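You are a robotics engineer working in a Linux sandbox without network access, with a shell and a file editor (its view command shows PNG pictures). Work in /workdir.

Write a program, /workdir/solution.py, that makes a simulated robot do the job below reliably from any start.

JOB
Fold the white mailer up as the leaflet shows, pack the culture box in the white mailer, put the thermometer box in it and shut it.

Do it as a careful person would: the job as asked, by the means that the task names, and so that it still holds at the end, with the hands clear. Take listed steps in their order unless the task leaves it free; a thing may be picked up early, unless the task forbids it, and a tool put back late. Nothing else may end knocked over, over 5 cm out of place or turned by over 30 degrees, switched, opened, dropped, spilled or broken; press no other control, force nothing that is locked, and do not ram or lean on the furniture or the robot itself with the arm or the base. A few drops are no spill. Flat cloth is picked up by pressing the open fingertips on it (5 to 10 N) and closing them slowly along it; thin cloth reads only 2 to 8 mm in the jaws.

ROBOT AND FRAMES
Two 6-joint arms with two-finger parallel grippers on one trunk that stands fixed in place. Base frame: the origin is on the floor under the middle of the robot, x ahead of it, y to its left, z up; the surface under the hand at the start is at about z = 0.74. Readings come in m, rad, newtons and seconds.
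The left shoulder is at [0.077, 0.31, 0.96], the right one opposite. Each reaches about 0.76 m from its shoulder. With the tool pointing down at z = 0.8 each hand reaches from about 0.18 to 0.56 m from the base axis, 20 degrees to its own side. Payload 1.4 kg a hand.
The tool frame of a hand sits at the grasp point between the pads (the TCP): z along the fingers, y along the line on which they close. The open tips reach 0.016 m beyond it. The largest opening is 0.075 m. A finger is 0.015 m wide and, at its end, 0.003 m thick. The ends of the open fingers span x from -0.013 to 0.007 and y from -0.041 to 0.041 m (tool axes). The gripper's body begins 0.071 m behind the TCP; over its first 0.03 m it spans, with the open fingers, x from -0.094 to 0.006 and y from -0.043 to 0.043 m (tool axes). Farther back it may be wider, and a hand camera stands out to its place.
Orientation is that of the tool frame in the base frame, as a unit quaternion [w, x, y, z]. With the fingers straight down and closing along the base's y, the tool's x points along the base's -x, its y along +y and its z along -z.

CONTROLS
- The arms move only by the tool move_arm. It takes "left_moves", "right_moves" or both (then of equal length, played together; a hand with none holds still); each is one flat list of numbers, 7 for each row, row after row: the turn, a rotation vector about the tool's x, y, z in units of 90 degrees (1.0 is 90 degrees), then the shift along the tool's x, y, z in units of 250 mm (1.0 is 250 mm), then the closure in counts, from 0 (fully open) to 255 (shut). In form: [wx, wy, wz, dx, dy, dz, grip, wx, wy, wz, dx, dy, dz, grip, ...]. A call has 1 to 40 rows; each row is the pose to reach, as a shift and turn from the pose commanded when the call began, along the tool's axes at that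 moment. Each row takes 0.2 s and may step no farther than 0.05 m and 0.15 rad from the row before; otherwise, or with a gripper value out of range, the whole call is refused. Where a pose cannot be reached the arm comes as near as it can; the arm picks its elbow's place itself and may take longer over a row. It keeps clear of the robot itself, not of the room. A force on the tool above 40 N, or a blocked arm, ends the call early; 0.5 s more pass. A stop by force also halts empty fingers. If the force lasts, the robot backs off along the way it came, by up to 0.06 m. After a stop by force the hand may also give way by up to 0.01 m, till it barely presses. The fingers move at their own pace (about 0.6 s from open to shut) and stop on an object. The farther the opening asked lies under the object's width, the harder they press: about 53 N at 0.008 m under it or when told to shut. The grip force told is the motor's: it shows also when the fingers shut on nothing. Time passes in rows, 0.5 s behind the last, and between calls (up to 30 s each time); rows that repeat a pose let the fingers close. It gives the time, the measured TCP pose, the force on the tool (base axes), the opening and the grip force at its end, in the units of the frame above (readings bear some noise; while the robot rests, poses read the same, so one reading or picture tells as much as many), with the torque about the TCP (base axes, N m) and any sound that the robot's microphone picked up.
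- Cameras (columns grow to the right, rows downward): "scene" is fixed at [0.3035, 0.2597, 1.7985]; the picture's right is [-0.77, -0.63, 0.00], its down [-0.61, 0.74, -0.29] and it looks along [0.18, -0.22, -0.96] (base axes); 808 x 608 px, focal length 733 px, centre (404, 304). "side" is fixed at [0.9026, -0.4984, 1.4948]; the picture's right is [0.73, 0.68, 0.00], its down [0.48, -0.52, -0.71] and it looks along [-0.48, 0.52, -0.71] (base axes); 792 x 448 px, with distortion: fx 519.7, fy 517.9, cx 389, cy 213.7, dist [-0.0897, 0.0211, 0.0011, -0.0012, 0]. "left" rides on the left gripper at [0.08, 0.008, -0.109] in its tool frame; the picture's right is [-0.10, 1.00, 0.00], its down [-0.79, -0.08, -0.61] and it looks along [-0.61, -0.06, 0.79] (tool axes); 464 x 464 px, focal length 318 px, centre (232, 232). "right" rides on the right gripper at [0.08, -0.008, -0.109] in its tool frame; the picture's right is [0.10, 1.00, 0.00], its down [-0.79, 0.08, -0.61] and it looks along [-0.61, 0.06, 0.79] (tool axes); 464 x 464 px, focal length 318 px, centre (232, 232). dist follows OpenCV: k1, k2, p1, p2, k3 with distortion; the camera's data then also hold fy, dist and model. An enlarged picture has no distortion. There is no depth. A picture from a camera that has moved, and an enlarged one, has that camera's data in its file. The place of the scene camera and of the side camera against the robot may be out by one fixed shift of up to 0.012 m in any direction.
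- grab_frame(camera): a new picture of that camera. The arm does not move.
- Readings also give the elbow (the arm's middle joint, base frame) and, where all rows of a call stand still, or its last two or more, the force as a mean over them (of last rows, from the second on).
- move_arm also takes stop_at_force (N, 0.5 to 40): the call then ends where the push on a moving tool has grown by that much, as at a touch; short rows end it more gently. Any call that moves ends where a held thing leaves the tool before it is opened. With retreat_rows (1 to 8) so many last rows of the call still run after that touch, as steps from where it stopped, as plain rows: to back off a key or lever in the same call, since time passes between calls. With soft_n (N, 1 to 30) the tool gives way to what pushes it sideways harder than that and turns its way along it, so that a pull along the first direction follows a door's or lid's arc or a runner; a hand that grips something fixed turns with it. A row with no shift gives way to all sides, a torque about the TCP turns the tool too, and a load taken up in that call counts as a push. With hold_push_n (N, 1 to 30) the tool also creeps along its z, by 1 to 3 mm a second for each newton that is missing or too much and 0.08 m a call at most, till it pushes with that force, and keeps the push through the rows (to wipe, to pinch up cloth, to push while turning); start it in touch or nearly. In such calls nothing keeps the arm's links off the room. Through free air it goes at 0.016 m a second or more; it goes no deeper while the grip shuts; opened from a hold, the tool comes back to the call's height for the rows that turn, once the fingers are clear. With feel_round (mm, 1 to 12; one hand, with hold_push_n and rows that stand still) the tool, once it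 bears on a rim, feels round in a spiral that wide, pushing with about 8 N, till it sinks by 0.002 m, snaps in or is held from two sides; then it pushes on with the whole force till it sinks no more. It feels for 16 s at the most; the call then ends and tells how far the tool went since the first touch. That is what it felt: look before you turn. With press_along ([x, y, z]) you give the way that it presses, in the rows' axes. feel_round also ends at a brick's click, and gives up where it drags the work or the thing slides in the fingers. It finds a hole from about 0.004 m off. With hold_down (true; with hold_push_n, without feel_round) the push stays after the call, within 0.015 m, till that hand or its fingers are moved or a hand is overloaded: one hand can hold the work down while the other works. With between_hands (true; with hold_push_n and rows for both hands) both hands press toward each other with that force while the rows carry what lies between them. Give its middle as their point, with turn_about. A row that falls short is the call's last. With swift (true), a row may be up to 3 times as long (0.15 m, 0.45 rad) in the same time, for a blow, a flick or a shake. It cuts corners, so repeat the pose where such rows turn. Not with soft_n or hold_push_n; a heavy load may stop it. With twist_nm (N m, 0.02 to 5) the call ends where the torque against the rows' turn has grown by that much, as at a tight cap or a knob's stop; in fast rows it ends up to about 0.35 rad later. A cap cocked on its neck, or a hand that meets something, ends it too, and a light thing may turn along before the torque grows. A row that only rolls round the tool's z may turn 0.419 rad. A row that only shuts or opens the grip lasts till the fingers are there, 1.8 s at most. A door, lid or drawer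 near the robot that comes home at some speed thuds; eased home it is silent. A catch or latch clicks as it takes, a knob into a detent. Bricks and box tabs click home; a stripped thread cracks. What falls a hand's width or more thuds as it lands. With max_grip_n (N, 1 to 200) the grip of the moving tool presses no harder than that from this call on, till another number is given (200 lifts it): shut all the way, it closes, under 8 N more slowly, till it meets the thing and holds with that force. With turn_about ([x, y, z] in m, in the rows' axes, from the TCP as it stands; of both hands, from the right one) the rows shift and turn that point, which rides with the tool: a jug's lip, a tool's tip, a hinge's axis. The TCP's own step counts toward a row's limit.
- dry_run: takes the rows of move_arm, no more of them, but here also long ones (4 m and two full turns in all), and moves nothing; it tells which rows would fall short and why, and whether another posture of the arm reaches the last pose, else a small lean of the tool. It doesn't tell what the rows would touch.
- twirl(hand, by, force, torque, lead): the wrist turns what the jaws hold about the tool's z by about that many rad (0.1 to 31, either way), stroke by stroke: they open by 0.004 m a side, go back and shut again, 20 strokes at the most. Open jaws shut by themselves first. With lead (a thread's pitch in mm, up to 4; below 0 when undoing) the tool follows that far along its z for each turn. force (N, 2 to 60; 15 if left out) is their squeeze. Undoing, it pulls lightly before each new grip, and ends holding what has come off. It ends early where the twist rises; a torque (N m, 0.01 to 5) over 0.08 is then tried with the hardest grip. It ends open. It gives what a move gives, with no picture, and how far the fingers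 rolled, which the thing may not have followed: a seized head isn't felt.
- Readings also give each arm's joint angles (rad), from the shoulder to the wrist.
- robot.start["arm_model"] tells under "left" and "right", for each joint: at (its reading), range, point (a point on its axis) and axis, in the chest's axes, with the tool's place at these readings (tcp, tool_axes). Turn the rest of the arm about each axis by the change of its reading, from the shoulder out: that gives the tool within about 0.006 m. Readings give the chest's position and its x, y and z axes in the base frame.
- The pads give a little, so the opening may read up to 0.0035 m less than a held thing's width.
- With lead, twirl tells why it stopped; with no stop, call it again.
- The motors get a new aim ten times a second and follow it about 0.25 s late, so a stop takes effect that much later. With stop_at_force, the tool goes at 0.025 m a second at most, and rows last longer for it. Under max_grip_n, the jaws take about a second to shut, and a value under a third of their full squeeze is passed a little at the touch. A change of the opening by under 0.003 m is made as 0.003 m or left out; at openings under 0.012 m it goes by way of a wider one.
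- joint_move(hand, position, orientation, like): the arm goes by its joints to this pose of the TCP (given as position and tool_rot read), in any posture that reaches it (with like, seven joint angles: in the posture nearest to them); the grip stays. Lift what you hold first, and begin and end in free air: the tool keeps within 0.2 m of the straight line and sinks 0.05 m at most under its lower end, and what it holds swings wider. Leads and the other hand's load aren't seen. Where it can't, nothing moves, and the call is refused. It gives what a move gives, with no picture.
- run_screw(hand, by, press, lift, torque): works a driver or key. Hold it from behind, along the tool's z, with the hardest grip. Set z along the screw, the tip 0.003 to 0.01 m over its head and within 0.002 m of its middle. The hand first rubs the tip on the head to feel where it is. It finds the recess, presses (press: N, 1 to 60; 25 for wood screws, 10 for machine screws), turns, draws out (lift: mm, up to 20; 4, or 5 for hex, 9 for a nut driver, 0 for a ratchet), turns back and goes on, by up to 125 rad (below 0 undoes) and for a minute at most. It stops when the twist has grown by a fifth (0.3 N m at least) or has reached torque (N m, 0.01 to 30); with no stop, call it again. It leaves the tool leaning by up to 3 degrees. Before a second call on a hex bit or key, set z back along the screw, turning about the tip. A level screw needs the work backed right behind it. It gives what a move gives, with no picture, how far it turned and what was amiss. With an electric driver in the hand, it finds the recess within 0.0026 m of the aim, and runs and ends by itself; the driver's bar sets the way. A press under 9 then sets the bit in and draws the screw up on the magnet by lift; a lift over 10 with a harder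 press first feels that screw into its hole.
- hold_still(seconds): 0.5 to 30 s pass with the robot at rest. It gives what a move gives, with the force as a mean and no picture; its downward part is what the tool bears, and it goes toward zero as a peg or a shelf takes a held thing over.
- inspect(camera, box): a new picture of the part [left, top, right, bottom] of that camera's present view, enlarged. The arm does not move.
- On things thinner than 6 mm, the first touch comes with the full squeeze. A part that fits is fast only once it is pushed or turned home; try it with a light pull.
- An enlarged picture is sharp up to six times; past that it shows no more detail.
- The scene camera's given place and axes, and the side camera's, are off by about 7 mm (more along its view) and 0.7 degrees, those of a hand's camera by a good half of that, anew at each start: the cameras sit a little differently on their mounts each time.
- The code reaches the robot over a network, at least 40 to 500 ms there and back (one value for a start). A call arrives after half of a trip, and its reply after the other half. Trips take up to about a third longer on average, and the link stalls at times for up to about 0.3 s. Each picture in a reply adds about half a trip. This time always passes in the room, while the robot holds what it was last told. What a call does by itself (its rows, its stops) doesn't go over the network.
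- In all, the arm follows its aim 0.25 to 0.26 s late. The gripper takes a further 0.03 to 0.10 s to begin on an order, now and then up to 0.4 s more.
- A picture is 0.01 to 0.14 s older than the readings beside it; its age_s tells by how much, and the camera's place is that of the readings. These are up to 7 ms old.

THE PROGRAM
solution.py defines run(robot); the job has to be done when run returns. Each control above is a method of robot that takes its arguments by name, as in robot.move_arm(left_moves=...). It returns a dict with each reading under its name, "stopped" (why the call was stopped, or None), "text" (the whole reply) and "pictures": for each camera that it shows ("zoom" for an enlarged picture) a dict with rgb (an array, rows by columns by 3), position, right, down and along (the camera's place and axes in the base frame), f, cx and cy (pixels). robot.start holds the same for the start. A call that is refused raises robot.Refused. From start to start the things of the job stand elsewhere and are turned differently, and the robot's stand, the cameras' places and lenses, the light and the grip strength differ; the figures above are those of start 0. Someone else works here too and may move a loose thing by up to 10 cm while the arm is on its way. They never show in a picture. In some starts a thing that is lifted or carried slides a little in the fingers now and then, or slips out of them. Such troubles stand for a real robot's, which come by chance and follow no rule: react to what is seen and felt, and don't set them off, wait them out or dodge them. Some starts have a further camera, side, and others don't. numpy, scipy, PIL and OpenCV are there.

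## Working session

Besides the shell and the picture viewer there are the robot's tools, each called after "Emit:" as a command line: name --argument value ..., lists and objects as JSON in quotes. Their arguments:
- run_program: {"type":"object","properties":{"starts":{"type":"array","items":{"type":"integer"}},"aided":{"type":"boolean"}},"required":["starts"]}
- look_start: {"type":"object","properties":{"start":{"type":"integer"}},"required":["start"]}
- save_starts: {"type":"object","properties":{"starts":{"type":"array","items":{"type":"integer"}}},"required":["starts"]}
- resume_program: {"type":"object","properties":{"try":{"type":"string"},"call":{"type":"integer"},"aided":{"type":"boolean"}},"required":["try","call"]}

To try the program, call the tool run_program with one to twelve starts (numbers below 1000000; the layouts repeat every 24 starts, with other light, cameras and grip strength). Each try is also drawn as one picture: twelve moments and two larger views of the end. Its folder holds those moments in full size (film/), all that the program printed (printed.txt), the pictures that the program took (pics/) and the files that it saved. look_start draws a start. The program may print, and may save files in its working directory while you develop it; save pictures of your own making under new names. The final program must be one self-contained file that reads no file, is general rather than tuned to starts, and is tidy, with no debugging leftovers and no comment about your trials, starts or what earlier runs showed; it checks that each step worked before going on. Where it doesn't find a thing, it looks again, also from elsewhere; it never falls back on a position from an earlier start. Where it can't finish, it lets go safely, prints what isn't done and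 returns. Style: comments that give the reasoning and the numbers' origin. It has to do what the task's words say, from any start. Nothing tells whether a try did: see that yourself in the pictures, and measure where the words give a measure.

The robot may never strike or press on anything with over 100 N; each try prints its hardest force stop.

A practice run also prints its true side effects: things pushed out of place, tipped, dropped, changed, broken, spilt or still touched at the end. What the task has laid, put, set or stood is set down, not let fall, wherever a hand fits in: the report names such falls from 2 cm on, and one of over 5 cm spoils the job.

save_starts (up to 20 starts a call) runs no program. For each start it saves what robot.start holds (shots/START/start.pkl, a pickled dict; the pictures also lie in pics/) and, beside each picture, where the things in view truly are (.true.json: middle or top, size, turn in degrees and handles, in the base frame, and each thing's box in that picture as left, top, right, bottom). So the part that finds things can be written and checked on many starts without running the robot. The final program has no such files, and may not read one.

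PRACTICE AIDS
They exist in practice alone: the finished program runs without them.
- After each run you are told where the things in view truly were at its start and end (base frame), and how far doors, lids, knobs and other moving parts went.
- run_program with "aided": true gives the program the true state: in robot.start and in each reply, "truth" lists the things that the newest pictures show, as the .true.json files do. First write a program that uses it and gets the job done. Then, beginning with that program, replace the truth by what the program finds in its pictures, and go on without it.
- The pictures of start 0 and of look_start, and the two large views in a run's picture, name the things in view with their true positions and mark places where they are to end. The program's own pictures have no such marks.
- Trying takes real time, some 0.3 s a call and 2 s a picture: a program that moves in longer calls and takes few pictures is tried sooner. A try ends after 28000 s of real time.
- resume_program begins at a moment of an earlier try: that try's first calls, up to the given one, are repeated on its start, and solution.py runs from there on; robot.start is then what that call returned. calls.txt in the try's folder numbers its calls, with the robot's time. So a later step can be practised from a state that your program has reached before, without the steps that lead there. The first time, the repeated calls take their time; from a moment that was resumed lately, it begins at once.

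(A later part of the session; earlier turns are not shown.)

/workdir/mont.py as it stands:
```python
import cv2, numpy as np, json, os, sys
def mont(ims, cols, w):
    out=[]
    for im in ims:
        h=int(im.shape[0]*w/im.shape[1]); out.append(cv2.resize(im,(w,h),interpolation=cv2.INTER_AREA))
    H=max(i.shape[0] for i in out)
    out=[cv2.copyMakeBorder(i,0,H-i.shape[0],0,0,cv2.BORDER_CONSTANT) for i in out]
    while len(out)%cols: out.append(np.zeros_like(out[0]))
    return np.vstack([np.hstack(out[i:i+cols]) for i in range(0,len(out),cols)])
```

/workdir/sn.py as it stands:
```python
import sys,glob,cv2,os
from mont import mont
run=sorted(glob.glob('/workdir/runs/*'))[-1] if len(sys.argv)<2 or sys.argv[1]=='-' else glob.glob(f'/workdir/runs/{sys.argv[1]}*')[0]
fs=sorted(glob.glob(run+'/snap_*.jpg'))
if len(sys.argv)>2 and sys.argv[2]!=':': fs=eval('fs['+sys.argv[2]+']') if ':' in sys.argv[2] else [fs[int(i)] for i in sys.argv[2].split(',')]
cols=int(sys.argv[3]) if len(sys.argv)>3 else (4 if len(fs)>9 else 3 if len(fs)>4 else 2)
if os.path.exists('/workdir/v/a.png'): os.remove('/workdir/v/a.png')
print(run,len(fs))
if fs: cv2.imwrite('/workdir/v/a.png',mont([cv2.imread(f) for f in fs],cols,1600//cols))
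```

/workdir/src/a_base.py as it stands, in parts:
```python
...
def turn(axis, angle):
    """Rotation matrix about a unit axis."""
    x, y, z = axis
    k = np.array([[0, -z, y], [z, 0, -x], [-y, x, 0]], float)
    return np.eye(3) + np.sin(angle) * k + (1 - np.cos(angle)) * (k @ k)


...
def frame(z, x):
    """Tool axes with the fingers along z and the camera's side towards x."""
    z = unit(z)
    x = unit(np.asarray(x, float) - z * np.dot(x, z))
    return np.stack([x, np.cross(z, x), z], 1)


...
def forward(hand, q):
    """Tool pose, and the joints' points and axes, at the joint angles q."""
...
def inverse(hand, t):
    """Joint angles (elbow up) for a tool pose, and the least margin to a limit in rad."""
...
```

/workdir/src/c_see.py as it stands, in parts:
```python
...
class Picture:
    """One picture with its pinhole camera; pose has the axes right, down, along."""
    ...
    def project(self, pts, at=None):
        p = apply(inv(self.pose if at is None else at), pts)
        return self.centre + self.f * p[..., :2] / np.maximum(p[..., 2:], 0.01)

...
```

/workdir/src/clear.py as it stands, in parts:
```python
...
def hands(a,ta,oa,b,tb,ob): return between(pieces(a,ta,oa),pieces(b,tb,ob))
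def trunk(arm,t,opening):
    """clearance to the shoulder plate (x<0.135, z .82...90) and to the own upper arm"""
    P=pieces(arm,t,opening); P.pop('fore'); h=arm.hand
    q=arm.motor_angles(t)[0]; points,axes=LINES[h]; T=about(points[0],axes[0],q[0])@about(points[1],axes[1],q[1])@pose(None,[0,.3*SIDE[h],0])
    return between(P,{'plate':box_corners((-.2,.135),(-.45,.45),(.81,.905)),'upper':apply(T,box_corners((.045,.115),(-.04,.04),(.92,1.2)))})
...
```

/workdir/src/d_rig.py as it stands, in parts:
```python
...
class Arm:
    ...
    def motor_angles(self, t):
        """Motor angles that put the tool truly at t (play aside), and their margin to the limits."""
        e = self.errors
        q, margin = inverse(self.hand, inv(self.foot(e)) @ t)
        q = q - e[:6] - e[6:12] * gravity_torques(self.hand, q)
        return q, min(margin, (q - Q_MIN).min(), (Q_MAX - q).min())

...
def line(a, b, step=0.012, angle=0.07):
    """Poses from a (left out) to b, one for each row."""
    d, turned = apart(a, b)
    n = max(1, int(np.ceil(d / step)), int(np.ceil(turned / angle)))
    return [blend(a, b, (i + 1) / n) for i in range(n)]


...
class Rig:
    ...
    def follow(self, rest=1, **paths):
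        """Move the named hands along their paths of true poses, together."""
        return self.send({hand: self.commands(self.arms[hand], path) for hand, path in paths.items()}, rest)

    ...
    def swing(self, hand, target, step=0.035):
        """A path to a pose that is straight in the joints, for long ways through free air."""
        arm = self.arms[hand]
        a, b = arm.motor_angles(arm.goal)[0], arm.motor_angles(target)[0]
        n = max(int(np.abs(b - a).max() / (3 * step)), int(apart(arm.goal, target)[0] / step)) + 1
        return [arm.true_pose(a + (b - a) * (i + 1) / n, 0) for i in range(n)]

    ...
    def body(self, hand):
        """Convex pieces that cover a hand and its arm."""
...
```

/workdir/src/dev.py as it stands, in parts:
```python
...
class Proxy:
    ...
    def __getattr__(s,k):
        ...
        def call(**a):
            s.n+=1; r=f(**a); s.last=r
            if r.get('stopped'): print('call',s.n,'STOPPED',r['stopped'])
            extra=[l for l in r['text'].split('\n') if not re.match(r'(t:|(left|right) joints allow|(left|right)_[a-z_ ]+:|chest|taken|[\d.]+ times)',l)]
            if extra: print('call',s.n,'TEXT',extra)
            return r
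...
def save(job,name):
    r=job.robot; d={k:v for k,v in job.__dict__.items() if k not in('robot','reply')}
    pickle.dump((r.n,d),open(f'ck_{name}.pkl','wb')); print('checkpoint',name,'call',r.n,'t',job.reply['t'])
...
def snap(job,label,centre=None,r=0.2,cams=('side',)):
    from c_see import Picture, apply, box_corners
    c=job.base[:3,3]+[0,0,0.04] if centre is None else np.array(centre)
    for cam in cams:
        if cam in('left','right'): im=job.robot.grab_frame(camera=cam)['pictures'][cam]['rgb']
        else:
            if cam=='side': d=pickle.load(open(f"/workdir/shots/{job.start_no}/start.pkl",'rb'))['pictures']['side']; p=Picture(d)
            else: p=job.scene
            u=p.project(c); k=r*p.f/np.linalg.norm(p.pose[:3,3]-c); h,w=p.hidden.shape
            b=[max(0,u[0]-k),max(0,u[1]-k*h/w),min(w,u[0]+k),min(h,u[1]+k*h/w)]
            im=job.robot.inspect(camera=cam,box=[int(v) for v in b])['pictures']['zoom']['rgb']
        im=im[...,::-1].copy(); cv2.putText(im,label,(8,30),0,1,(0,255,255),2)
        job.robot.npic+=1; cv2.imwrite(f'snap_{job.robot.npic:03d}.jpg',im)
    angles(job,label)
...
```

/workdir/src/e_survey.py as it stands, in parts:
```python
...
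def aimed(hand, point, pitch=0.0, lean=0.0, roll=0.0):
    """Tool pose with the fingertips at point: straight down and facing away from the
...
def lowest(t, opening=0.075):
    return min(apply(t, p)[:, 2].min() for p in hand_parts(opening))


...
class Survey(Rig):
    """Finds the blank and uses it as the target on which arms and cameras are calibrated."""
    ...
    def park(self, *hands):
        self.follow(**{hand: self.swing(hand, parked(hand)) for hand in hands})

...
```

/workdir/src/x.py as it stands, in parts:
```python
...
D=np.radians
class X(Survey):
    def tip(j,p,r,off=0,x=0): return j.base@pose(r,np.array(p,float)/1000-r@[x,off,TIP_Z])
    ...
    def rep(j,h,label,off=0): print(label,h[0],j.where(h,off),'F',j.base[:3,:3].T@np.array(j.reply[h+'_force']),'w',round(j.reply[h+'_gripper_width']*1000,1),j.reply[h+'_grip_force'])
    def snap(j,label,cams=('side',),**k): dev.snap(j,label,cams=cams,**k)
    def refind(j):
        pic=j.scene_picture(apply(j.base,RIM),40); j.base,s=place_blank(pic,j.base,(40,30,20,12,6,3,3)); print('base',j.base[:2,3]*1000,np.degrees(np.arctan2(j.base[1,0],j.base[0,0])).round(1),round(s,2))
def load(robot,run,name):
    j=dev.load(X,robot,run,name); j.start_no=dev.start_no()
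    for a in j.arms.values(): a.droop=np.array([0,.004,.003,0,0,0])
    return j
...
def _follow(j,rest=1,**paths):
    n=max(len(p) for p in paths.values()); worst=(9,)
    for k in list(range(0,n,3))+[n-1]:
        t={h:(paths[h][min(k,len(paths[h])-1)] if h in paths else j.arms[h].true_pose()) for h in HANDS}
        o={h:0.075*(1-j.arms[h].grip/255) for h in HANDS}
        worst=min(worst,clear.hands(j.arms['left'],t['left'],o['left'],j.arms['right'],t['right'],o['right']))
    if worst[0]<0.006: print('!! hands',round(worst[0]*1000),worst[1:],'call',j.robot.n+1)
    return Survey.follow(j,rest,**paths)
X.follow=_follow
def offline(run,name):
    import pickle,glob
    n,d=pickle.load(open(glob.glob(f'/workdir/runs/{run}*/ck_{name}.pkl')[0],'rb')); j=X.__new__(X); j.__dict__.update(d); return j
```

Emit:
resume_program --try "runs/009_start12" --call 45 --aided true

```text
start 12: the program ran to its end; ended at 178 s after 29 calls; force stops 0; side effects: kit box is still touched; picture: runs/019_start12/film.png
truly, at the start (base frame, m): white mailer middle [0.395, 0.006, 0.741], turned -90.0 degrees; culture box middle [0.415, 0.313, 0.749], turned 2.0 degrees; white mailer inside top [0.399, 0.006, 0.743], turned -90.0 degrees; thermometer box middle [0.505, -0.293, 0.749], turned -89.0 degrees; white mailer right front ear middle [0.304, -0.122, 0.741], turned to -0.0 degrees (shut 90.0, open 0.0); white mailer left inner wall middle [0.395, 0.21, 0.741], turned to 0.0 degrees (shut 90.0, open 0.0); white mailer left wall top middle [0.395, 0.175, 0.741], turned to 0.0 degrees (shut 90.0, open 0.0); white mailer left outer wall middle [0.395, 0.141, 0.741], turned to 0.0 degrees (shut 90.0, open 0.0); white mailer right outer wall middle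 [0.396, -0.129, 0.741], turned to 0.0 degrees (shut 90.0, open 0.0); white mailer left front ear middle [0.303, 0.133, 0.741], turned to -0.0 degrees (shut 90.0, open 0.0); white mailer right wall top middle [0.396, -0.164, 0.741], turned to 0.0 degrees (shut 90.0, open 0.0); white mailer front wall middle [0.303, 0.005, 0.741], turned to 0.0 degrees (shut 90.0, open 0.0); white mailer right inner wall middle [0.396, -0.199, 0.741], turned to 0.0 degrees (shut 90.0, open 0.0); white mailer left back ear middle [0.487, 0.133, 0.741], turned to 0.0 degrees (shut 90.0, open 0.0); white mailer right back ear middle [0.487, -0.121, 0.741], turned to 0.0 degrees (shut 90.0, open 0.0); white mailer back wall middle [0.488, 0.006, 0.741], turned to -0.0 degrees (shut 90.0, open 0.0)
truly, at the end (base frame, m): white mailer middle [0.397, 0.004, 0.741], turned -89.0 degrees; culture box middle [0.415, 0.313, 0.749], turned 2.0 degrees; white mailer inside top [0.401, 0.004, 0.743], turned -89.0 degrees; thermometer box middle [0.505, -0.293, 0.749], turned -89.0 degrees; white mailer back wall middle [0.49, 0.006, 0.741], turned to 0.0 degrees (shut 90.0, open 0.0); white mailer left outer wall middle [0.394, 0.139, 0.742], turned to 0.0 degrees (shut 90.0, open 0.0); white mailer left back ear middle [0.486, 0.133, 0.742], turned to 0.0 degrees (shut 90.0, open 0.0); white mailer front wall middle [0.305, 0.001, 0.742], turned to 0.0 degrees (shut 90.0, open 0.0); white mailer right outer wall middle [0.401, -0.131, 0.741], turned to 0.0 degrees (shut 90.0, open 0.0); white mailer right front ear middle [0.309, -0.126, 0.742], turned to -0.0 degrees (shut 90.0, open 0.0); white mailer left wall top middle [0.393, 0.173, 0.742], turned to -0.0 degrees (shut 90.0, open 0.0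); white mailer right wall top middle [0.402, -0.166, 0.742], turned to -0.0 degrees (shut 90.0, open 0.0); white mailer left front ear middle [0.302, 0.129, 0.742], turned to -0.0 degrees (shut 90.0, open 0.0); white mailer right back ear middle [0.492, -0.121, 0.742], turned to 0.0 degrees (shut 90.0, open 0.0); white mailer lid middle [0.582, 0.008, 0.741], turned to -0.0 degrees (shut 90.0, open 0.0); white mailer left inner wall middle [0.392, 0.208, 0.742], turned to -0.0 degrees (shut 90.0, open 0.0)
truly, parts that move: white mailer right front ear turns from 90 (shut) to 0 (open) degrees: -0 at the start, -0 to -0 on the way, -0 at the end; white mailer left inner wall turns from 90 (shut) to 0 (open) degrees: 0 at the start, 0 to 0 on the way, -0 at the end; white mailer left wall top turns from 90 (shut) to 0 (open) degrees: 0 at the start, 0 to 0 on the way, -0 at the end; white mailer left outer wall turns from 90 (shut) to 0 (open) degrees: 0 at the start, 0 to 0 on the way, 0 at the end; white mailer right outer wall turns from 90 (shut) to 0 (open) degrees: 0 at the start, 0 to 0 on the way, 0 at the end; white mailer left front ear turns from 90 (shut) to 0 (open) degrees: -0 at the start, -0 to -0 on the way, -0 at the end; white mailer right wall top turns from 90 (shut) to 0 (open) degrees: 0 at the start, 0 to 0 on the way, -0 at the end; white mailer front wall turns from 90 (shut) to 0 (open) degrees: 0 at the start, 0 to 9.6 on the way, 0 at the end
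hold l [-30.1  20.1   3.3] F [-4.  -1.1 15.2] w 0.0 40.3
ready | ([0.395, 0.006, 0.741], -90.0, 0) 
under front wall=0.0 @[0.395, 0.006] -90.0 r [  58.5 -118.9  -10.2] F [ 1.9 -0.7  1.6] w 74.9 0.0
   up front wall=2.5 @[0.395, 0.006] -90.0 r [  58.2 -120.1   -5.4] F [-0.  -1.6 -2.8] w 74.9 0.0
   up front wall=5.9 @[0.395, 0.006] -90.0 r [  58.6 -120.6   -0.8] F [-0.5 -0.3 -2.6] w 74.9 0.1
   up front wall=7.6 @[0.396, 0.005] -90.0 r [  61.3 -121.5    4.3] F [-0.6 -1.4 -4.4] w 74.9 0.0
   up front wall=9.6 @[0.396, 0.005] -89.0 r [  62.5 -122.2    9.5] F [-0.2 -1.5 -4.5] w 74.9 0.0
up | ([0.396, 0.005, 0.741], -89.0, 0) fw=10
th=30 front wall=0.0 @[0.397, 0.004] -89.0 r [  53.8 -108.    26.6] F [-0.3 -1.7 -1.9] w 74.9 0.3
   off front wall=0.0 @[0.397, 0.004] -89.0 r [  62.  -110.7   10.8] F [0.5 0.3 2.1] w 74.9 0.1
th=45 front wall=0.0 @[0.397, 0.004] -89.0 r [ 58.7 -97.2  37.5] F [-0.2 -0.5 -2.7] w 74.9 0.0
   off front wall=0.0 @[0.397, 0.004] -89.0 r [  61.8 -110.8   10.8] F [0.2 0.6 1.9] w 74.9 0.1
th=60 front wall=0.0 @[0.397, 0.004] -89.0 r [ 59.2 -87.9  45.5] F [-0.9 -0.7 -0.8] w 74.9 0.0
   off front wall=0.0 @[0.397, 0.004] -89.0 r [  62.5 -110.9   11.2] F [-0.9  0.4  0.8] w 74.9 0.1
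th=75 front wall=0.0 @[0.397, 0.004] -89.0 r [ 59.3 -75.6  49.6] F [ 0.7 -2.2  0.4] w 74.9 0.1
   off front wall=0.0 @[0.397, 0.004] -89.0 r [  61.  -105.4   23.4] F [0.  0.7 1.1] w 74.9 0.1
!! hands 0 ('rail', 'f-2') call 66
th=90 front wall=0.0 @[0.397, 0.004] -89.0 r [ 58.4 -65.8  59.6] F [ 2.4 -4.4  3.7] w 74.9 0.1
!! hands 0 ('rail', 'f-2') call 67
   off front wall=0.0 @[0.397, 0.004] -89.0 r [ 61.  -97.9  34.1] F [ 0.2 -0.   2.2] w 74.9 0.0
!! hands 0 ('rail', 'f-2') call 68
call 68 TEXT ['right hand out of reach, approached as far as the arm can: row 16 (row 16: the arm would meet the other arm; short by 0.003 m and 0.017 rad)']
th=105 front wall=0.0 @[0.397, 0.004] -89.0 r [ 60.  -67.3  62.2] F [ 0.7 -2.8  3.1] w 74.9 0.0
!! hands 0 ('rail', 'f-2') call 70
call 70 TEXT ['right hand out of reach, approached as far as the arm can: row 3 (row 3: the arm would meet the other arm; short by 0.007 m and 0.017 rad)']
   off front wall=0.0 @[0.397, 0.004] -89.0 r [ 60.6 -69.   64.8] F [ 0.6 -2.9  1.8] w 74.9 0.2
end | ([0.397, 0.004, 0.741], -89.0, 0) 
front wall=0.0 @[0.397, 0.004] -89.0
checkpoint fw call 74 t 156.8
```

```bash
cd /workdir && cat $(ls -d runs/* | tail -1)/printed.txt | head -8; python sn.py - : 4
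```

```text
hold l [-30.1  20.1   3.3] F [-4.  -1.1 15.2] w 0.0 40.3
ready | ([0.395, 0.006, 0.741], -90.0, 0) 
under front wall=0.0 @[0.395, 0.006] -90.0 r [  58.5 -118.9  -10.2] F [ 1.9 -0.7  1.6] w 74.9 0.0
   up front wall=2.5 @[0.395, 0.006] -90.0 r [  58.2 -120.1   -5.4] F [-0.  -1.6 -2.8] w 74.9 0.0
   up front wall=5.9 @[0.395, 0.006] -90.0 r [  58.6 -120.6   -0.8] F [-0.5 -0.3 -2.6] w 74.9 0.1
   up front wall=7.6 @[0.396, 0.005] -90.0 r [  61.3 -121.5    4.3] F [-0.6 -1.4 -4.4] w 74.9 0.0
   up front wall=9.6 @[0.396, 0.005] -89.0 r [  62.5 -122.2    9.5] F [-0.2 -1.5 -4.5] w 74.9 0.0
up | ([0.396, 0.005, 0.741], -89.0, 0) fw=10
/workdir/runs/019_start12 4
```

```bash
cd /workdir && cat > solution.py <<'EOF'
import sys; sys.path.insert(0,'/workdir/src')
from x import *
import pickle
def run(robot):
    j=load(robot,'009','survey'); rng=np.random.default_rng(0); log=[]
    for k in range(24):
        t={h:aimed(h,[rng.uniform(.28,.45),SIDE[h]*rng.uniform(.2,.35),rng.uniform(.86,.92)],rng.uniform(0,50),rng.uniform(-30,30),rng.uniform(-80,80)) for h in HANDS}
        j.follow(3,**{h:j.swing(h,t[h]) for h in HANDS})
        for h in HANDS: a=j.arms[h]; log.append((h,a.q,inverse(h,a.command)[0],a.heading,j.reply[h+'_force'],j.reply[h+'_moment']))
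    j.park(*HANDS)
    h='left'; r=frame([0.3,-.1,-1],[-1,-.5,0]); j.arms[h].grip=255
    j.follow(left=j.swing(h,j.tip([0,0,40],r)))
    for p in ([0,0,-10],[0,0,-25],[0,0,-40],[10,0,-40],[10,10,-40],[-10,10,-40],[-10,-10,-40],[0,0,-20]):
        j.go(h,j.tip(p,r),step=.005,rest=3); a=j.arms[h]; log.append((h,a.q,inverse(h,a.command)[0],a.heading,j.reply[h+'_force'],j.reply[h+'_moment']))
    pickle.dump(log,open('log.pkl','wb'))
    Q=[];T=[]
    for h,q,c,hd,F,M in log:
        t,pts,ax=forward(h,q); T.append(-(np.cross(ax,t[:3,3]-pts)@F+ax@M)); Q.append(c-q)
    Q,T=np.array(Q),np.array(T); np.set_printoptions(precision=3)
    for i in range(6):
        A=np.c_[Q[:,i],np.ones(len(Q))]; c=np.linalg.lstsq(A,T[:,i],rcond=None)[0]; print(i+1,c,'rms',np.std(A@c-T[:,i]).round(3),'tau',np.abs(T[:48,i]).mean().round(3),'dq',np.abs(Q[:48,i]).mean().round(4))
EOF
```

```text
(no output)
```

Emit:
resume_program --try "runs/009_start12" --call 45

```text
start 12: the program ran to its end; ended at 240 s after 35 calls; force stops 0; side effects: kit box is still touched; picture: runs/020_start12/film.png
truly, at the start (base frame, m): white mailer middle [0.395, 0.006, 0.741], turned -90.0 degrees; culture box middle [0.415, 0.313, 0.749], turned 2.0 degrees; white mailer inside top [0.399, 0.006, 0.743], turned -90.0 degrees; thermometer box middle [0.505, -0.293, 0.749], turned -89.0 degrees; white mailer right front ear middle [0.304, -0.122, 0.741], turned to -0.0 degrees (shut 90.0, open 0.0); white mailer left inner wall middle [0.395, 0.21, 0.741], turned to 0.0 degrees (shut 90.0, open 0.0); white mailer left wall top middle [0.395, 0.175, 0.741], turned to 0.0 degrees (shut 90.0, open 0.0); white mailer left outer wall middle [0.395, 0.141, 0.741], turned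 to 0.0 degrees (shut 90.0, open 0.0); white mailer right outer wall middle [0.396, -0.129, 0.741], turned to 0.0 degrees (shut 90.0, open 0.0); white mailer left front ear middle [0.303, 0.133, 0.741], turned to -0.0 degrees (shut 90.0, open 0.0); white mailer right wall top middle [0.396, -0.164, 0.741], turned to 0.0 degrees (shut 90.0, open 0.0); white mailer front wall middle [0.303, 0.005, 0.741], turned to 0.0 degrees (shut 90.0, open 0.0); white mailer right inner wall middle [0.396, -0.199, 0.741], turned to 0.0 degrees (shut 90.0, open 0.0); white mailer left back ear middle [0.487, 0.133, 0.741], turned to 0.0 degrees (shut 90.0, open 0.0); white mailer right back ear middle [0.487, -0.121, 0.741], turned to 0.0 degrees (shut 90.0, open 0.0); white mailer back wall middle [0.488, 0.006, 0.741], turned to -0.0 degrees (shut 90.0, open 0.0)
truly, at the end (base frame, m): white mailer middle [0.395, 0.006, 0.741], turned -90.0 degrees; culture box middle [0.415, 0.313, 0.749], turned 2.0 degrees; white mailer inside top [0.399, 0.006, 0.743], turned -90.0 degrees; thermometer box middle [0.505, -0.293, 0.749], turned -89.0 degrees; white mailer back wall middle [0.488, 0.006, 0.741], turned to 0.0 degrees (shut 90.0, open 0.0); white mailer front wall middle [0.303, 0.005, 0.741], turned to 0.0 degrees (shut 90.0, open 0.0); white mailer left outer wall middle [0.395, 0.141, 0.741], turned to 0.0 degrees (shut 90.0, open 0.0); white mailer right outer wall middle [0.396, -0.129, 0.741], turned to 0.0 degrees (shut 90.0, open 0.0); white mailer left back ear middle [0.487, 0.133, 0.741], turned to 0.0 degrees (shut 90.0, open 0.0); white mailer left front ear middle [0.303, 0.133, 0.742], turned to 0.0 degrees (shut 90.0, open 0.0); white mailer right back ear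 middle [0.487, -0.122, 0.741], turned to 0.0 degrees (shut 90.0, open 0.0); white mailer right front ear middle [0.304, -0.122, 0.742], turned to 0.0 degrees (shut 90.0, open 0.0); white mailer left wall top middle [0.395, 0.175, 0.741], turned to -0.0 degrees (shut 90.0, open 0.0); white mailer right wall top middle [0.396, -0.164, 0.741], turned to -0.0 degrees (shut 90.0, open 0.0); white mailer lid middle [0.58, 0.006, 0.741], turned to -0.0 degrees (shut 90.0, open 0.0); white mailer left inner wall middle [0.395, 0.21, 0.741], turned to -0.0 degrees (shut 90.0, open 0.0)
truly, parts that move: white mailer right front ear turns from 90 (shut) to 0 (open) degrees: -0 at the start, -0 to -0 on the way, 0 at the end; white mailer left inner wall turns from 90 (shut) to 0 (open) degrees: 0 at the start, 0 to 0 on the way, -0 at the end; white mailer left wall top turns from 90 (shut) to 0 (open) degrees: 0 at the start, 0 to 0 on the way, -0 at the end; white mailer left outer wall turns from 90 (shut) to 0 (open) degrees: 0 at the start, 0 to 0 on the way, 0 at the end; white mailer right outer wall turns from 90 (shut) to 0 (open) degrees: 0 at the start, 0 to 0 on the way, 0 at the end; white mailer left front ear turns from 90 (shut) to 0 (open) degrees: -0 at the start, -0 to -0 on the way, 0 at the end; white mailer right wall top turns from 90 (shut) to 0 (open) degrees: 0 at the start, 0 to 0 on the way, -0 at the end; white mailer front wall turns from 90 (shut) to 0 (open) degrees: 0 at the start, 0 to 0 on the way, 0 at the end
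1 [26.332  0.029] rms 0.295 tau 0.189 dq 0.0065
2 [45.207  0.341] rms 1.262 tau 0.303 dq 0.0184
3 [50.654  0.118] rms 0.509 tau 0.803 dq 0.0186
4 [ 5.062 -0.099] rms 0.602 tau 0.448 dq 0.0224
5 [1.846 0.054] rms 0.123 tau 0.081 dq 0.0177
6 [ 2.707 -0.02 ] rms 0.086 tau 0.062 dq 0.0144
```

```bash
cd /workdir && cat > /tmp/t.py <<'EOF'
import sys; sys.path.insert(0,'/workdir/src')
from x import *
import pickle
log=pickle.load(open('runs/020_start12/log.pkl','rb')); np.set_printoptions(precision=2,suppress=True,linewidth=220)
for h,q,c,hd,F,M in log[:16:2]+log[-8:]:
    t,pts,ax=forward(h,q); T=-(np.cross(ax,t[:3,3]-pts)@F+ax@M)
    print(h[0],((c-q)*1000).round(0),hd,T,F,M)
EOF
python /tmp/t.py
```

```text
l [  3.  20.  15. -23.  17.   9.] [ 1.  1.  1. -1.  1.  1.] [-0.24  0.59  0.43 -0.07  0.14  0.06] [-0.1, -0.6, 2.1] [-0.04, 0.08, -0.04]
l [  5.  19. -16.  17.  19. -16.] [ 1.  1. -1.  1.  1. -1.] [ 0.2  -0.69 -1.52 -0.92  0.12  0.01] [-4.0, 1.8, -1.7] [-0.09, -0.06, -0.01]
l [ -3. -16.  16. -31. -18.  17.] [-1. -1.  1. -1. -1.  1.] [-0.24 -0.03  0.37  0.24  0.13 -0.  ] [1.5, -0.9, 0.0] [0.04, 0.06, -0.03]
l [ -6.  15. -20.  21. -17. -13.] [-1.  1. -1.  1. -1. -1.] [-0.2  -0.34 -1.03 -0.62  0.13 -0.15] [-2.6, -1.2, -1.1] [0.06, -0.04, 0.08]
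l [  5. -19.  13.  23.  19. -16.] [ 1. -1.  1.  1.  1. -1.] [-0.36  0.25  0.86  0.52  0.1   0.05] [1.9, -1.4, 0.6] [-0.08, -0.02, -0.02]
l [ -5. -23.  18. -28. -20.  20.] [-1. -1.  1. -1. -1.  1.] [-0.07  0.34  0.64  0.26  0.09 -0.02] [1.0, -0.4, 1.2] [0.03, 0.05, -0.03]
l [ -2. -18. -24.  24.  19.  14.] [-1. -1. -1.  1.  1.  1.] [-0.08 -0.63 -0.64 -0.04 -0.01  0.06] [0.6, 0.0, -2.7] [0.0, -0.07, -0.06]
l [ -2. -20.  17. -25. -14. -14.] [-1. -1.  1. -1. -1. -1.] [ 0.26  0.25  0.89  0.42 -0.06 -0.11] [2.1, 0.8, 1.0] [-0.04, 0.05, 0.07]
l [ -2.  57.  12. -48. -14. -14.] [-1.  1.  1. -1. -1. -1.] [-0.1   2.55  0.78 -0.58  0.21 -0.14] [-1.5, 1.0, 7.1] [0.11, 0.04, 0.01]
l [  8.  82.  24. -91.  19. -16.] [ 1.  1.  1. -1.  1. -1.] [ 0.71  5.47  2.52 -0.43  0.18 -0.13] [0.5, 1.7, 13.6] [0.11, 0.12, 0.0]
l [   9.  114.   24. -124.   19.  -16.] [ 1.  1.  1. -1.  1. -1.] [ 1.01  7.3   2.66 -1.21  0.19 -0.2 ] [-1.3, 4.2, 19.4] [0.17, 0.1, 0.0]
l [  24.  101.   10. -118.   14.    3.] [ 1.  1. -1.  1.  1.  1.] [ 1.37  6.17  1.24 -2.03  0.04 -0.11] [-3.2, 7.2, 18.0] [0.05, 0.07, -0.07]
l [   2.   98.    4. -137.   -3.  -34.] [-1.  1. -1.  1. -1. -1.] [ 0.69  5.76  1.15 -2.04  0.27 -0.29] [-3.7, 5.3, 16.9] [0.15, 0.11, 0.02]
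l [  -6.   50.   32. -131.   39.  -43.] [-1. -1.  1. -1. -1. -1.] [ 0.06  5.91  2.83 -0.36  0.57 -0.24] [-0.1, 0.2, 14.4] [0.11, 0.09, 0.02]
l [ 14.  55.  42. -93.  41.  -0.] [ 1. -1.  1. -1.  1.  1.] [ 0.81  6.35  3.25 -0.11  0.28 -0.13] [1.2, 1.4, 15.4] [0.11, 0.14, -0.01]
l [ 13.  65.  -6. -40.  31.   4.] [ 1.  1. -1.  1.  1.  1.] [ 0.29  3.04  0.06 -1.48  0.22 -0.16] [-3.8, 4.3, 9.9] [0.0, 0.03, -0.01]
```

```bash
cd /workdir
cat > /tmp/t.py <<'EOF'
import sys; sys.path.insert(0,'/workdir/src')
from x import *
j=offline('014','slid'); L,R=j.arms['left'],j.arms['right']
def rr(phi): return turn(EX,-D(phi))@frame([0,0,-1],[1,0,0])
s=np.sign(rr(0)[1,1])
for xr,xl in [(70,-70),(85,-85),(90,-90)]:
 for p in (0,.3):
  for b in (35,45,55):
    rl=turn(EX,D(b))@frame([p,0,-1],[-1,0,0]); off=-0.039*np.sign(rl[1,1])
    tl=j.tip([xl,-117,2],rl,off); tr=j.tip([xr,-56,3],rr(9),.034*s)
    print(xr,xl,p,b,clear.hands(L,tl,.075,R,tr,.065),clear.trunk(L,tl,.075),L.motor_angles(tl)[1].round(2),round(lowest(tl)-TABLE,4))
EOF
python /tmp/t.py | sed 's/np.float64//g; s/\(0\.[0-9][0-9][0-9]\)[0-9]*/\1/g'
```

```text
70 -70 0 35 ((4.484044702905102e-16), 'rail', 'rail') ((0.036), 'grip', 'plate') 0.78 0.001
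70 -70 0 45 ((2.8650784517780613e-16), 'f+2', 'rail') ((0.005), 'grip', 'plate') 0.7 0.000
70 -70 0 55 ((8.190390320160044e-16), 'f+2', 'f+3') ((-0.007), 'j4', 'plate') 0.63 0.000
70 -70 0.3 35 ((1.070808212565242e-15), 'rail', 'rail') ((0.030), 'j4', 'plate') 0.49 -0.000
70 -70 0.3 45 ((2.353093408709757e-17), 'f+2', 'rail') ((-0.003), 'j4', 'plate') 0.4 -0.000
70 -70 0.3 55 ((9.600447819928633e-16), 'f+2', 'rail') ((-0.007), 'j4', 'plate') 0.33 -0.000
85 -85 0 35 ((4.579688457260332e-16), 'rail', 'rail') ((0.036), 'grip', 'plate') 0.72 0.001
85 -85 0 45 ((9.35896176913629e-16), 'rail', 'rail') ((0.005), 'grip', 'plate') 0.63 0.000
85 -85 0 55 ((3.4980603188509607e-16), 'f+2', 'rail') ((-0.007), 'j4', 'plate') 0.57 0.000
85 -85 0.3 35 ((0.003), 'rail', 'rail') ((0.029), 'j4', 'plate') 0.44 -0.000
85 -85 0.3 45 ((0.005), 'f+2', 'rail') ((-0.004), 'j4', 'plate') 0.34 -0.000
85 -85 0.3 55 ((0.015), 'f+2', 'rail') ((-0.007), 'j4', 'plate') 0.28 -0.000
90 -90 0 35 ((1.285218212548307e-16), 'rail', 'rail') ((0.035), 'grip', 'plate') 0.7 0.001
90 -90 0 45 ((9.138609875491449e-16), 'rail', 'rail') ((0.005), 'grip', 'plate') 0.61 0.000
90 -90 0 55 ((8.997937469748029e-17), 'f+2', 'rail') ((-0.007), 'j4', 'plate') 0.55 0.000
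90 -90 0.3 35 ((0.013), 'rail', 'rail') ((0.029), 'j4', 'plate') 0.42 -0.000
90 -90 0.3 45 ((0.013), 'f+3', 'rail') ((-0.005), 'j4', 'plate') 0.32 -0.000
90 -90 0.3 55 ((0.023), 'f+2', 'rail') ((-0.007), 'j4', 'plate') 0.26 -0.000
```

```bash
cd /workdir && cat > solution.py <<'EOF'
import sys; sys.path.insert(0,'/workdir/src')
from x import *
def run(robot):
    j=load(robot,'009','survey')
    h='left'; j.arms[h].grip=0
    r=frame([0,0,-1],[0,-1,0])
    j.follow(left=j.swing(h,j.tip([0,20,60],r)))
    j.go(h,j.tip([0,20,12],r)); j.go(h,j.tip([0,20,-12],r),step=.004); j.go(h,j.tip([0,-25,-12],r),step=.004); print(j.ang())
    j.go(h,j.tip([0,-25,60],r)); j.park(h); j.refind()
    rl=frame([0.7,-.2,-1],[-1,0,0])
    def rr(b): return turn(EX,D(b))@frame([-0.3,0,-1],[1,0,0])
    h='right'; j.arms[h].grip=255; j.arms['left'].grip=255
    x=80; W='front wall'; b=25
    j.follow(left=j.swing('left',j.tip([-50,10,70],rl)),right=j.swing(h,j.tip([x,-140,60],rr(b))))
    j.go('left',j.tip([-50,10,15],rl)); j.go('left',j.tip([-50,10,-30],rl),step=.004); j.rep('left','hold')
    j.snap('ready',['right'])
    j.go(h,j.tip([x,-140,15],rr(b))); j.go(h,j.tip([x,-138,-25],rr(b)),step=.006); j.go(h,j.tip([x,-113,-25],rr(b)),step=.004);j.rep(h,'under '+j.ang(W))
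    def arc(th,r,d=5): t=D(th); return [x,-61.5-r*np.cos(t)-d*np.sin(t),1.5+r*np.sin(t)-d*np.cos(t)]
    def P(t): return j.tip(arc(t,min(48,40+max(0,30-t)*.4)),rr(b if t<60 else max(-10,b-(t-60)/2)))
    last=-10
    for th in [10,20,30,45,60,75,90,105,120,135]:
        j.go(h,*[P(t) for t in range(last,th+1,5)],step=.005); j.rep(h,f'th={th} '+j.ang(W))
        last=max(-10,th-60)
        j.go(h,*[P(t) for t in range(th,last-1,-5)],step=.005); print('     off '+j.ang(W))
    j.snap('end',['right','side'])
    j.robot.hold_still(seconds=20); print(j.ang(W))
    dev.save(j,'fw')
EOF
```

```text
(no output)
```

Emit:
resume_program --try "runs/009_start12" --call 45 --aided true

```text
start 12: the program ran to its end; ended at 226 s after 43 calls; force stops 2, the hardest at 42 N; side effects: none; picture: runs/021_start12/film.png
truly, at the start (base frame, m): white mailer middle [0.395, 0.006, 0.741], turned -90.0 degrees; culture box middle [0.415, 0.313, 0.749], turned 2.0 degrees; white mailer inside top [0.399, 0.006, 0.743], turned -90.0 degrees; thermometer box middle [0.505, -0.293, 0.749], turned -89.0 degrees; white mailer right front ear middle [0.304, -0.122, 0.741], turned to -0.0 degrees (shut 90.0, open 0.0); white mailer left inner wall middle [0.395, 0.21, 0.741], turned to 0.0 degrees (shut 90.0, open 0.0); white mailer left wall top middle [0.395, 0.175, 0.741], turned to 0.0 degrees (shut 90.0, open 0.0); white mailer left outer wall middle [0.395, 0.141, 0.741], turned to 0.0 degrees (shut 90.0, open 0.0); white mailer right outer wall middle [0.396, -0.129, 0.741], turned to 0.0 degrees (shut 90.0, open 0.0); white mailer left front ear middle [0.303, 0.133, 0.741], turned to -0.0 degrees (shut 90.0, open 0.0); white mailer right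 wall top middle [0.396, -0.164, 0.741], turned to 0.0 degrees (shut 90.0, open 0.0); white mailer front wall middle [0.303, 0.005, 0.741], turned to 0.0 degrees (shut 90.0, open 0.0); white mailer right inner wall middle [0.396, -0.199, 0.741], turned to 0.0 degrees (shut 90.0, open 0.0); white mailer left back ear middle [0.487, 0.133, 0.741], turned to 0.0 degrees (shut 90.0, open 0.0); white mailer right back ear middle [0.487, -0.121, 0.741], turned to 0.0 degrees (shut 90.0, open 0.0); white mailer back wall middle [0.488, 0.006, 0.741], turned to -0.0 degrees (shut 90.0, open 0.0)
truly, at the end (base frame, m): white mailer middle [0.377, 0.002, 0.742], turned -89.0 degrees; culture box middle [0.415, 0.313, 0.749], turned 2.0 degrees; white mailer inside top [0.381, 0.002, 0.743], turned -89.0 degrees; thermometer box middle [0.505, -0.293, 0.749], turned -89.0 degrees; white mailer right front ear middle [0.288, -0.127, 0.742], turned to 1.4 degrees (shut 90.0, open 0.0); white mailer left outer wall middle [0.374, 0.137, 0.742], turned to 0.3 degrees (shut 90.0, open 0.0); white mailer front wall middle [0.284, 0.0, 0.742], turned to -1.2 degrees (shut 90.0, open 0.0); white mailer back wall middle [0.47, 0.004, 0.742], turned to 0.2 degrees (shut 90.0, open 0.0); white mailer right outer wall middle [0.38, -0.133, 0.742], turned to -0.0 degrees (shut 90.0, open 0.0); white mailer left back ear middle [0.466, 0.132, 0.742], turned to 0.2 degrees (shut 90.0, open 0.0); white mailer left wall top middle [0.374, 0.172, 0.742], turned to -0.0 degrees (shut 90.0, open 0.0); white mailer left front ear middle [0.283, 0.128, 0.742], turned to 0.2 degrees (shut 90.0, open 0.0); white mailer right wall top middle [0.381, -0.168, 0.742], turned to -0.0 degrees (shut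 90.0, open 0.0); white mailer left inner wall middle [0.373, 0.206, 0.742], turned to -0.0 degrees (shut 90.0, open 0.0); white mailer right inner wall middle [0.382, -0.202, 0.742], turned to -0.0 degrees (shut 90.0, open 0.0); white mailer right back ear middle [0.472, -0.123, 0.742], turned to 0.0 degrees (shut 90.0, open 0.0)
truly, parts that move: white mailer right front ear turns from 90 (shut) to 0 (open) degrees: -0 at the start, -0 to 2.6 on the way, 1.4 at the end; white mailer left inner wall turns from 90 (shut) to 0 (open) degrees: 0 at the start, 0 to 0 on the way, -0 at the end; white mailer left wall top turns from 90 (shut) to 0 (open) degrees: 0 at the start, 0 to 0 on the way, -0 at the end; white mailer left outer wall turns from 90 (shut) to 0 (open) degrees: 0 at the start, 0 to 0.3 on the way, 0.3 at the end; white mailer right outer wall turns from 90 (shut) to 0 (open) degrees: 0 at the start, 0 to 0 on the way, -0 at the end; white mailer left front ear turns from 90 (shut) to 0 (open) degrees: -0 at the start, -0 to 0.2 on the way, 0.2 at the end; white mailer right wall top turns from 90 (shut) to 0 (open) degrees: 0 at the start, 0 to 0 on the way, -0 at the end; white mailer front wall turns from 90 (shut) to 0 (open) degrees: 0 at the start, -11.3 to 0 on the way, -1.2 at the end
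 @[0.376, 0.001] -89.0 r [ 77.1 -97.7  20.2] F [-0.4 -0.6 -1.8] w 0.0 0.0
call 70 STOPPED stopped in row 10 (right hand): the force on the tool passed its limit at 40 N (the readings are from after the stop); the commanded pose is now the measured one
call 70 TEXT ['stops so far: 2, the hardest at 42 N', 'stopped in row 10 (right hand): the force on the tool passed its limit at 40 N (the readings are from after the stop); the commanded pose is now the measured one']
call 71 TEXT ['stops so far: 2, the hardest at 42 N']
     off front wall=-2.7 @[0.376, 0.001] -89.0
call 72 TEXT ['stops so far: 2, the hardest at 42 N']
th=45 front wall=-1.3 @[0.376, 0.001] -89.0 r [ 77.3 -92.2  29.1] F [-1.3  0.2 -1.8] w 0.0 0.0
call 73 TEXT ['stops so far: 2, the hardest at 42 N']
     off front wall=-11.3 @[0.376, 0.001] -89.0
call 74 TEXT ['stops so far: 2, the hardest at 42 N']
th=60 front wall=-1.2 @[0.376, 0.001] -89.0 r [ 77.8 -84.2  36.4] F [ 0.5 -0.2 -2.1] w 0.0 0.1
call 75 TEXT ['stops so far: 2, the hardest at 42 N']
     off front wall=-6.7 @[0.376, 0.001] -89.0
call 76 TEXT ['stops so far: 2, the hardest at 42 N']
th=75 front wall=-1.2 @[0.377, 0.002] -89.0 r [ 79.4 -77.2  37.6] F [ 0.3 -1.5  0. ] w 0.0 0.1
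call 77 TEXT ['stops so far: 2, the hardest at 42 N']
     off front wall=-1.2 @[0.377, 0.002] -89.0
call 78 TEXT ['stops so far: 2, the hardest at 42 N']
th=90 front wall=-1.2 @[0.377, 0.002] -89.0 r [ 79.2 -67.2  41.2] F [ 1.9 -2.4  0.1] w 0.0 0.0
call 79 TEXT ['stops so far: 2, the hardest at 42 N']
     off front wall=-1.2 @[0.377, 0.002] -89.0
call 80 TEXT ['stops so far: 2, the hardest at 42 N']
th=105 front wall=-1.2 @[0.377, 0.002] -89.0 r [ 79.7 -55.5  41.7] F [ 0.9 -1.9  1. ] w 0.0 0.1
call 81 TEXT ['stops so far: 2, the hardest at 42 N']
     off front wall=-1.2 @[0.377, 0.002] -89.0
call 82 TEXT ['stops so far: 2, the hardest at 42 N']
th=120 front wall=-1.2 @[0.377, 0.002] -89.0 r [ 79.  -46.2  38. ] F [ 1.3 -2.7  0.9] w 0.0 0.0
call 83 TEXT ['stops so far: 2, the hardest at 42 N']
     off front wall=-1.2 @[0.377, 0.002] -89.0
call 84 TEXT ['stops so far: 2, the hardest at 42 N']
th=135 front wall=-1.2 @[0.377, 0.002] -89.0 r [ 80.2 -37.6  33.3] F [ 0.9 -1.8  1.1] w 0.0 0.1
call 85 TEXT ['stops so far: 2, the hardest at 42 N']
     off front wall=-1.2 @[0.377, 0.002] -89.0
end | ([0.377, 0.002, 0.742], -89.0, 0) fw=-1 rfe=1
call 88 TEXT ['stops so far: 2, the hardest at 42 N']
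front wall=-1.2 @[0.377, 0.002] -89.0
checkpoint fw call 88 t 205.1
```

```bash
cd /workdir && cat $(ls -d runs/* | tail -1)/printed.txt | head -12; python sn.py - : 3
```

```text
 @[0.377, 0.001] -89.0
base [378.    5.6] -88.6 1.0
hold l [-50.2   8.    3.7] F [-8.4 -2.3 22.5] w 0.0 39.5
ready | ([0.376, 0.002, 0.741], -89.0, 0) 
call 57 TEXT ["right hand out of reach, approached as far as the arm can: row 1 (row 1: the arm would meet the robot's body; short by 0.008 m and 0.017 rad)"]
call 59 TEXT ["right hand out of reach, approached as far as the arm can: row 1 (row 1: the arm would meet the robot's body; short by 0.008 m and 0.017 rad)"]
call 61 TEXT ["right hand out of reach, approached as far as the arm can: row 1 (row 1: the arm would meet the robot's body; short by 0.007 m and 0.017 rad)"]
under front wall=0.0 @[0.376, 0.001] -89.0 r [  82.4 -139.8   50.3] F [-0.2 -0.2 -0.7] w 0.0 34.3
call 63 TEXT ["right hand out of reach, approached as far as the arm can: row 2 (row 2: the arm would meet the robot's body; short by 0.011 m and 0.017 rad)"]
th=10 front wall=0.0 @[0.376, 0.001] -89.0 r [  80.5 -137.    45.6] F [-0.4 -0.7  0.2] w 0.0 34.9
call 65 STOPPED stopped in row 15 (right hand): the force on the tool passed its limit at 42 N (the readings are from after the stop); the commanded pose is now the measured one
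call 65 TEXT ['stops so far: 1, the hardest at 42 N', 'stopped in row 15 (right hand): the force on the tool passed its limit at 42 N (the readings are from after the stop); the commanded pose is now the measured one']
/workdir/runs/021_start12 3
```

```bash
cd /workdir && python - <<'EOF'
s=open('src/x.py').read()
s=s.replace("""    if worst[0]<0.006: print""","""        for h in paths: worst=min(worst,clear.trunk(j.arms[h],t[h],o[h]))
    if worst[0]<0.006: print""")
s=s.replace("    return Survey.follow(j,rest,**paths)","""    r=Survey.follow(j,rest,**paths)
    if r: raise SystemExit('trouble: '+r[:80])""")
open('src/x.py','w').write(s)
s=open('src/dev.py').read()
s=s.replace("(t:|(left|right) joints","(t:|stops so far|stopped in|(left|right) joints")
open('src/dev.py','w').write(s)
EOF
cat > /tmp/t.py <<'EOF'
import sys; sys.path.insert(0,'/workdir/src'); sys.path.insert(0,'/workdir')
from x import *
from mont import mont
import pickle
ims=[]
for n in range(24):
    d=pickle.load(open(f'shots/{n}/start.pkl','rb')); p=Picture(d['pictures']['scene'])
    c=.004; ys,xs=np.arange(.8,-.8,-c),np.arange(1.1,0,-c)
    g=np.stack([*np.meshgrid(ys,xs)[::-1],np.full((len(xs),len(ys)),TABLE)],-1)
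    uv=p.project(g).astype(np.float32); im=cv2.remap(p.rgb[...,::-1].copy(),uv[...,0],uv[...,1],1)
    for x in (.2,.3,.6,.7,.8): cv2.line(im,(0,int((1.1-x)/c)),(400,int((1.1-x)/c)),(0,255,255) if x in(.2,.7) else (255,255,0),1)
    for y in (-.5,0,.5): cv2.line(im,(int((.8-y)/c),0),(int((.8-y)/c),400),(255,255,0),1)
    cv2.putText(im,str(n),(4,20),0,.7,(0,0,255),2); ims.append(im)
cv2.imwrite('v/a.png',mont(ims,4,400))
EOF
python /tmp/t.py
```

```text
(no output)
```

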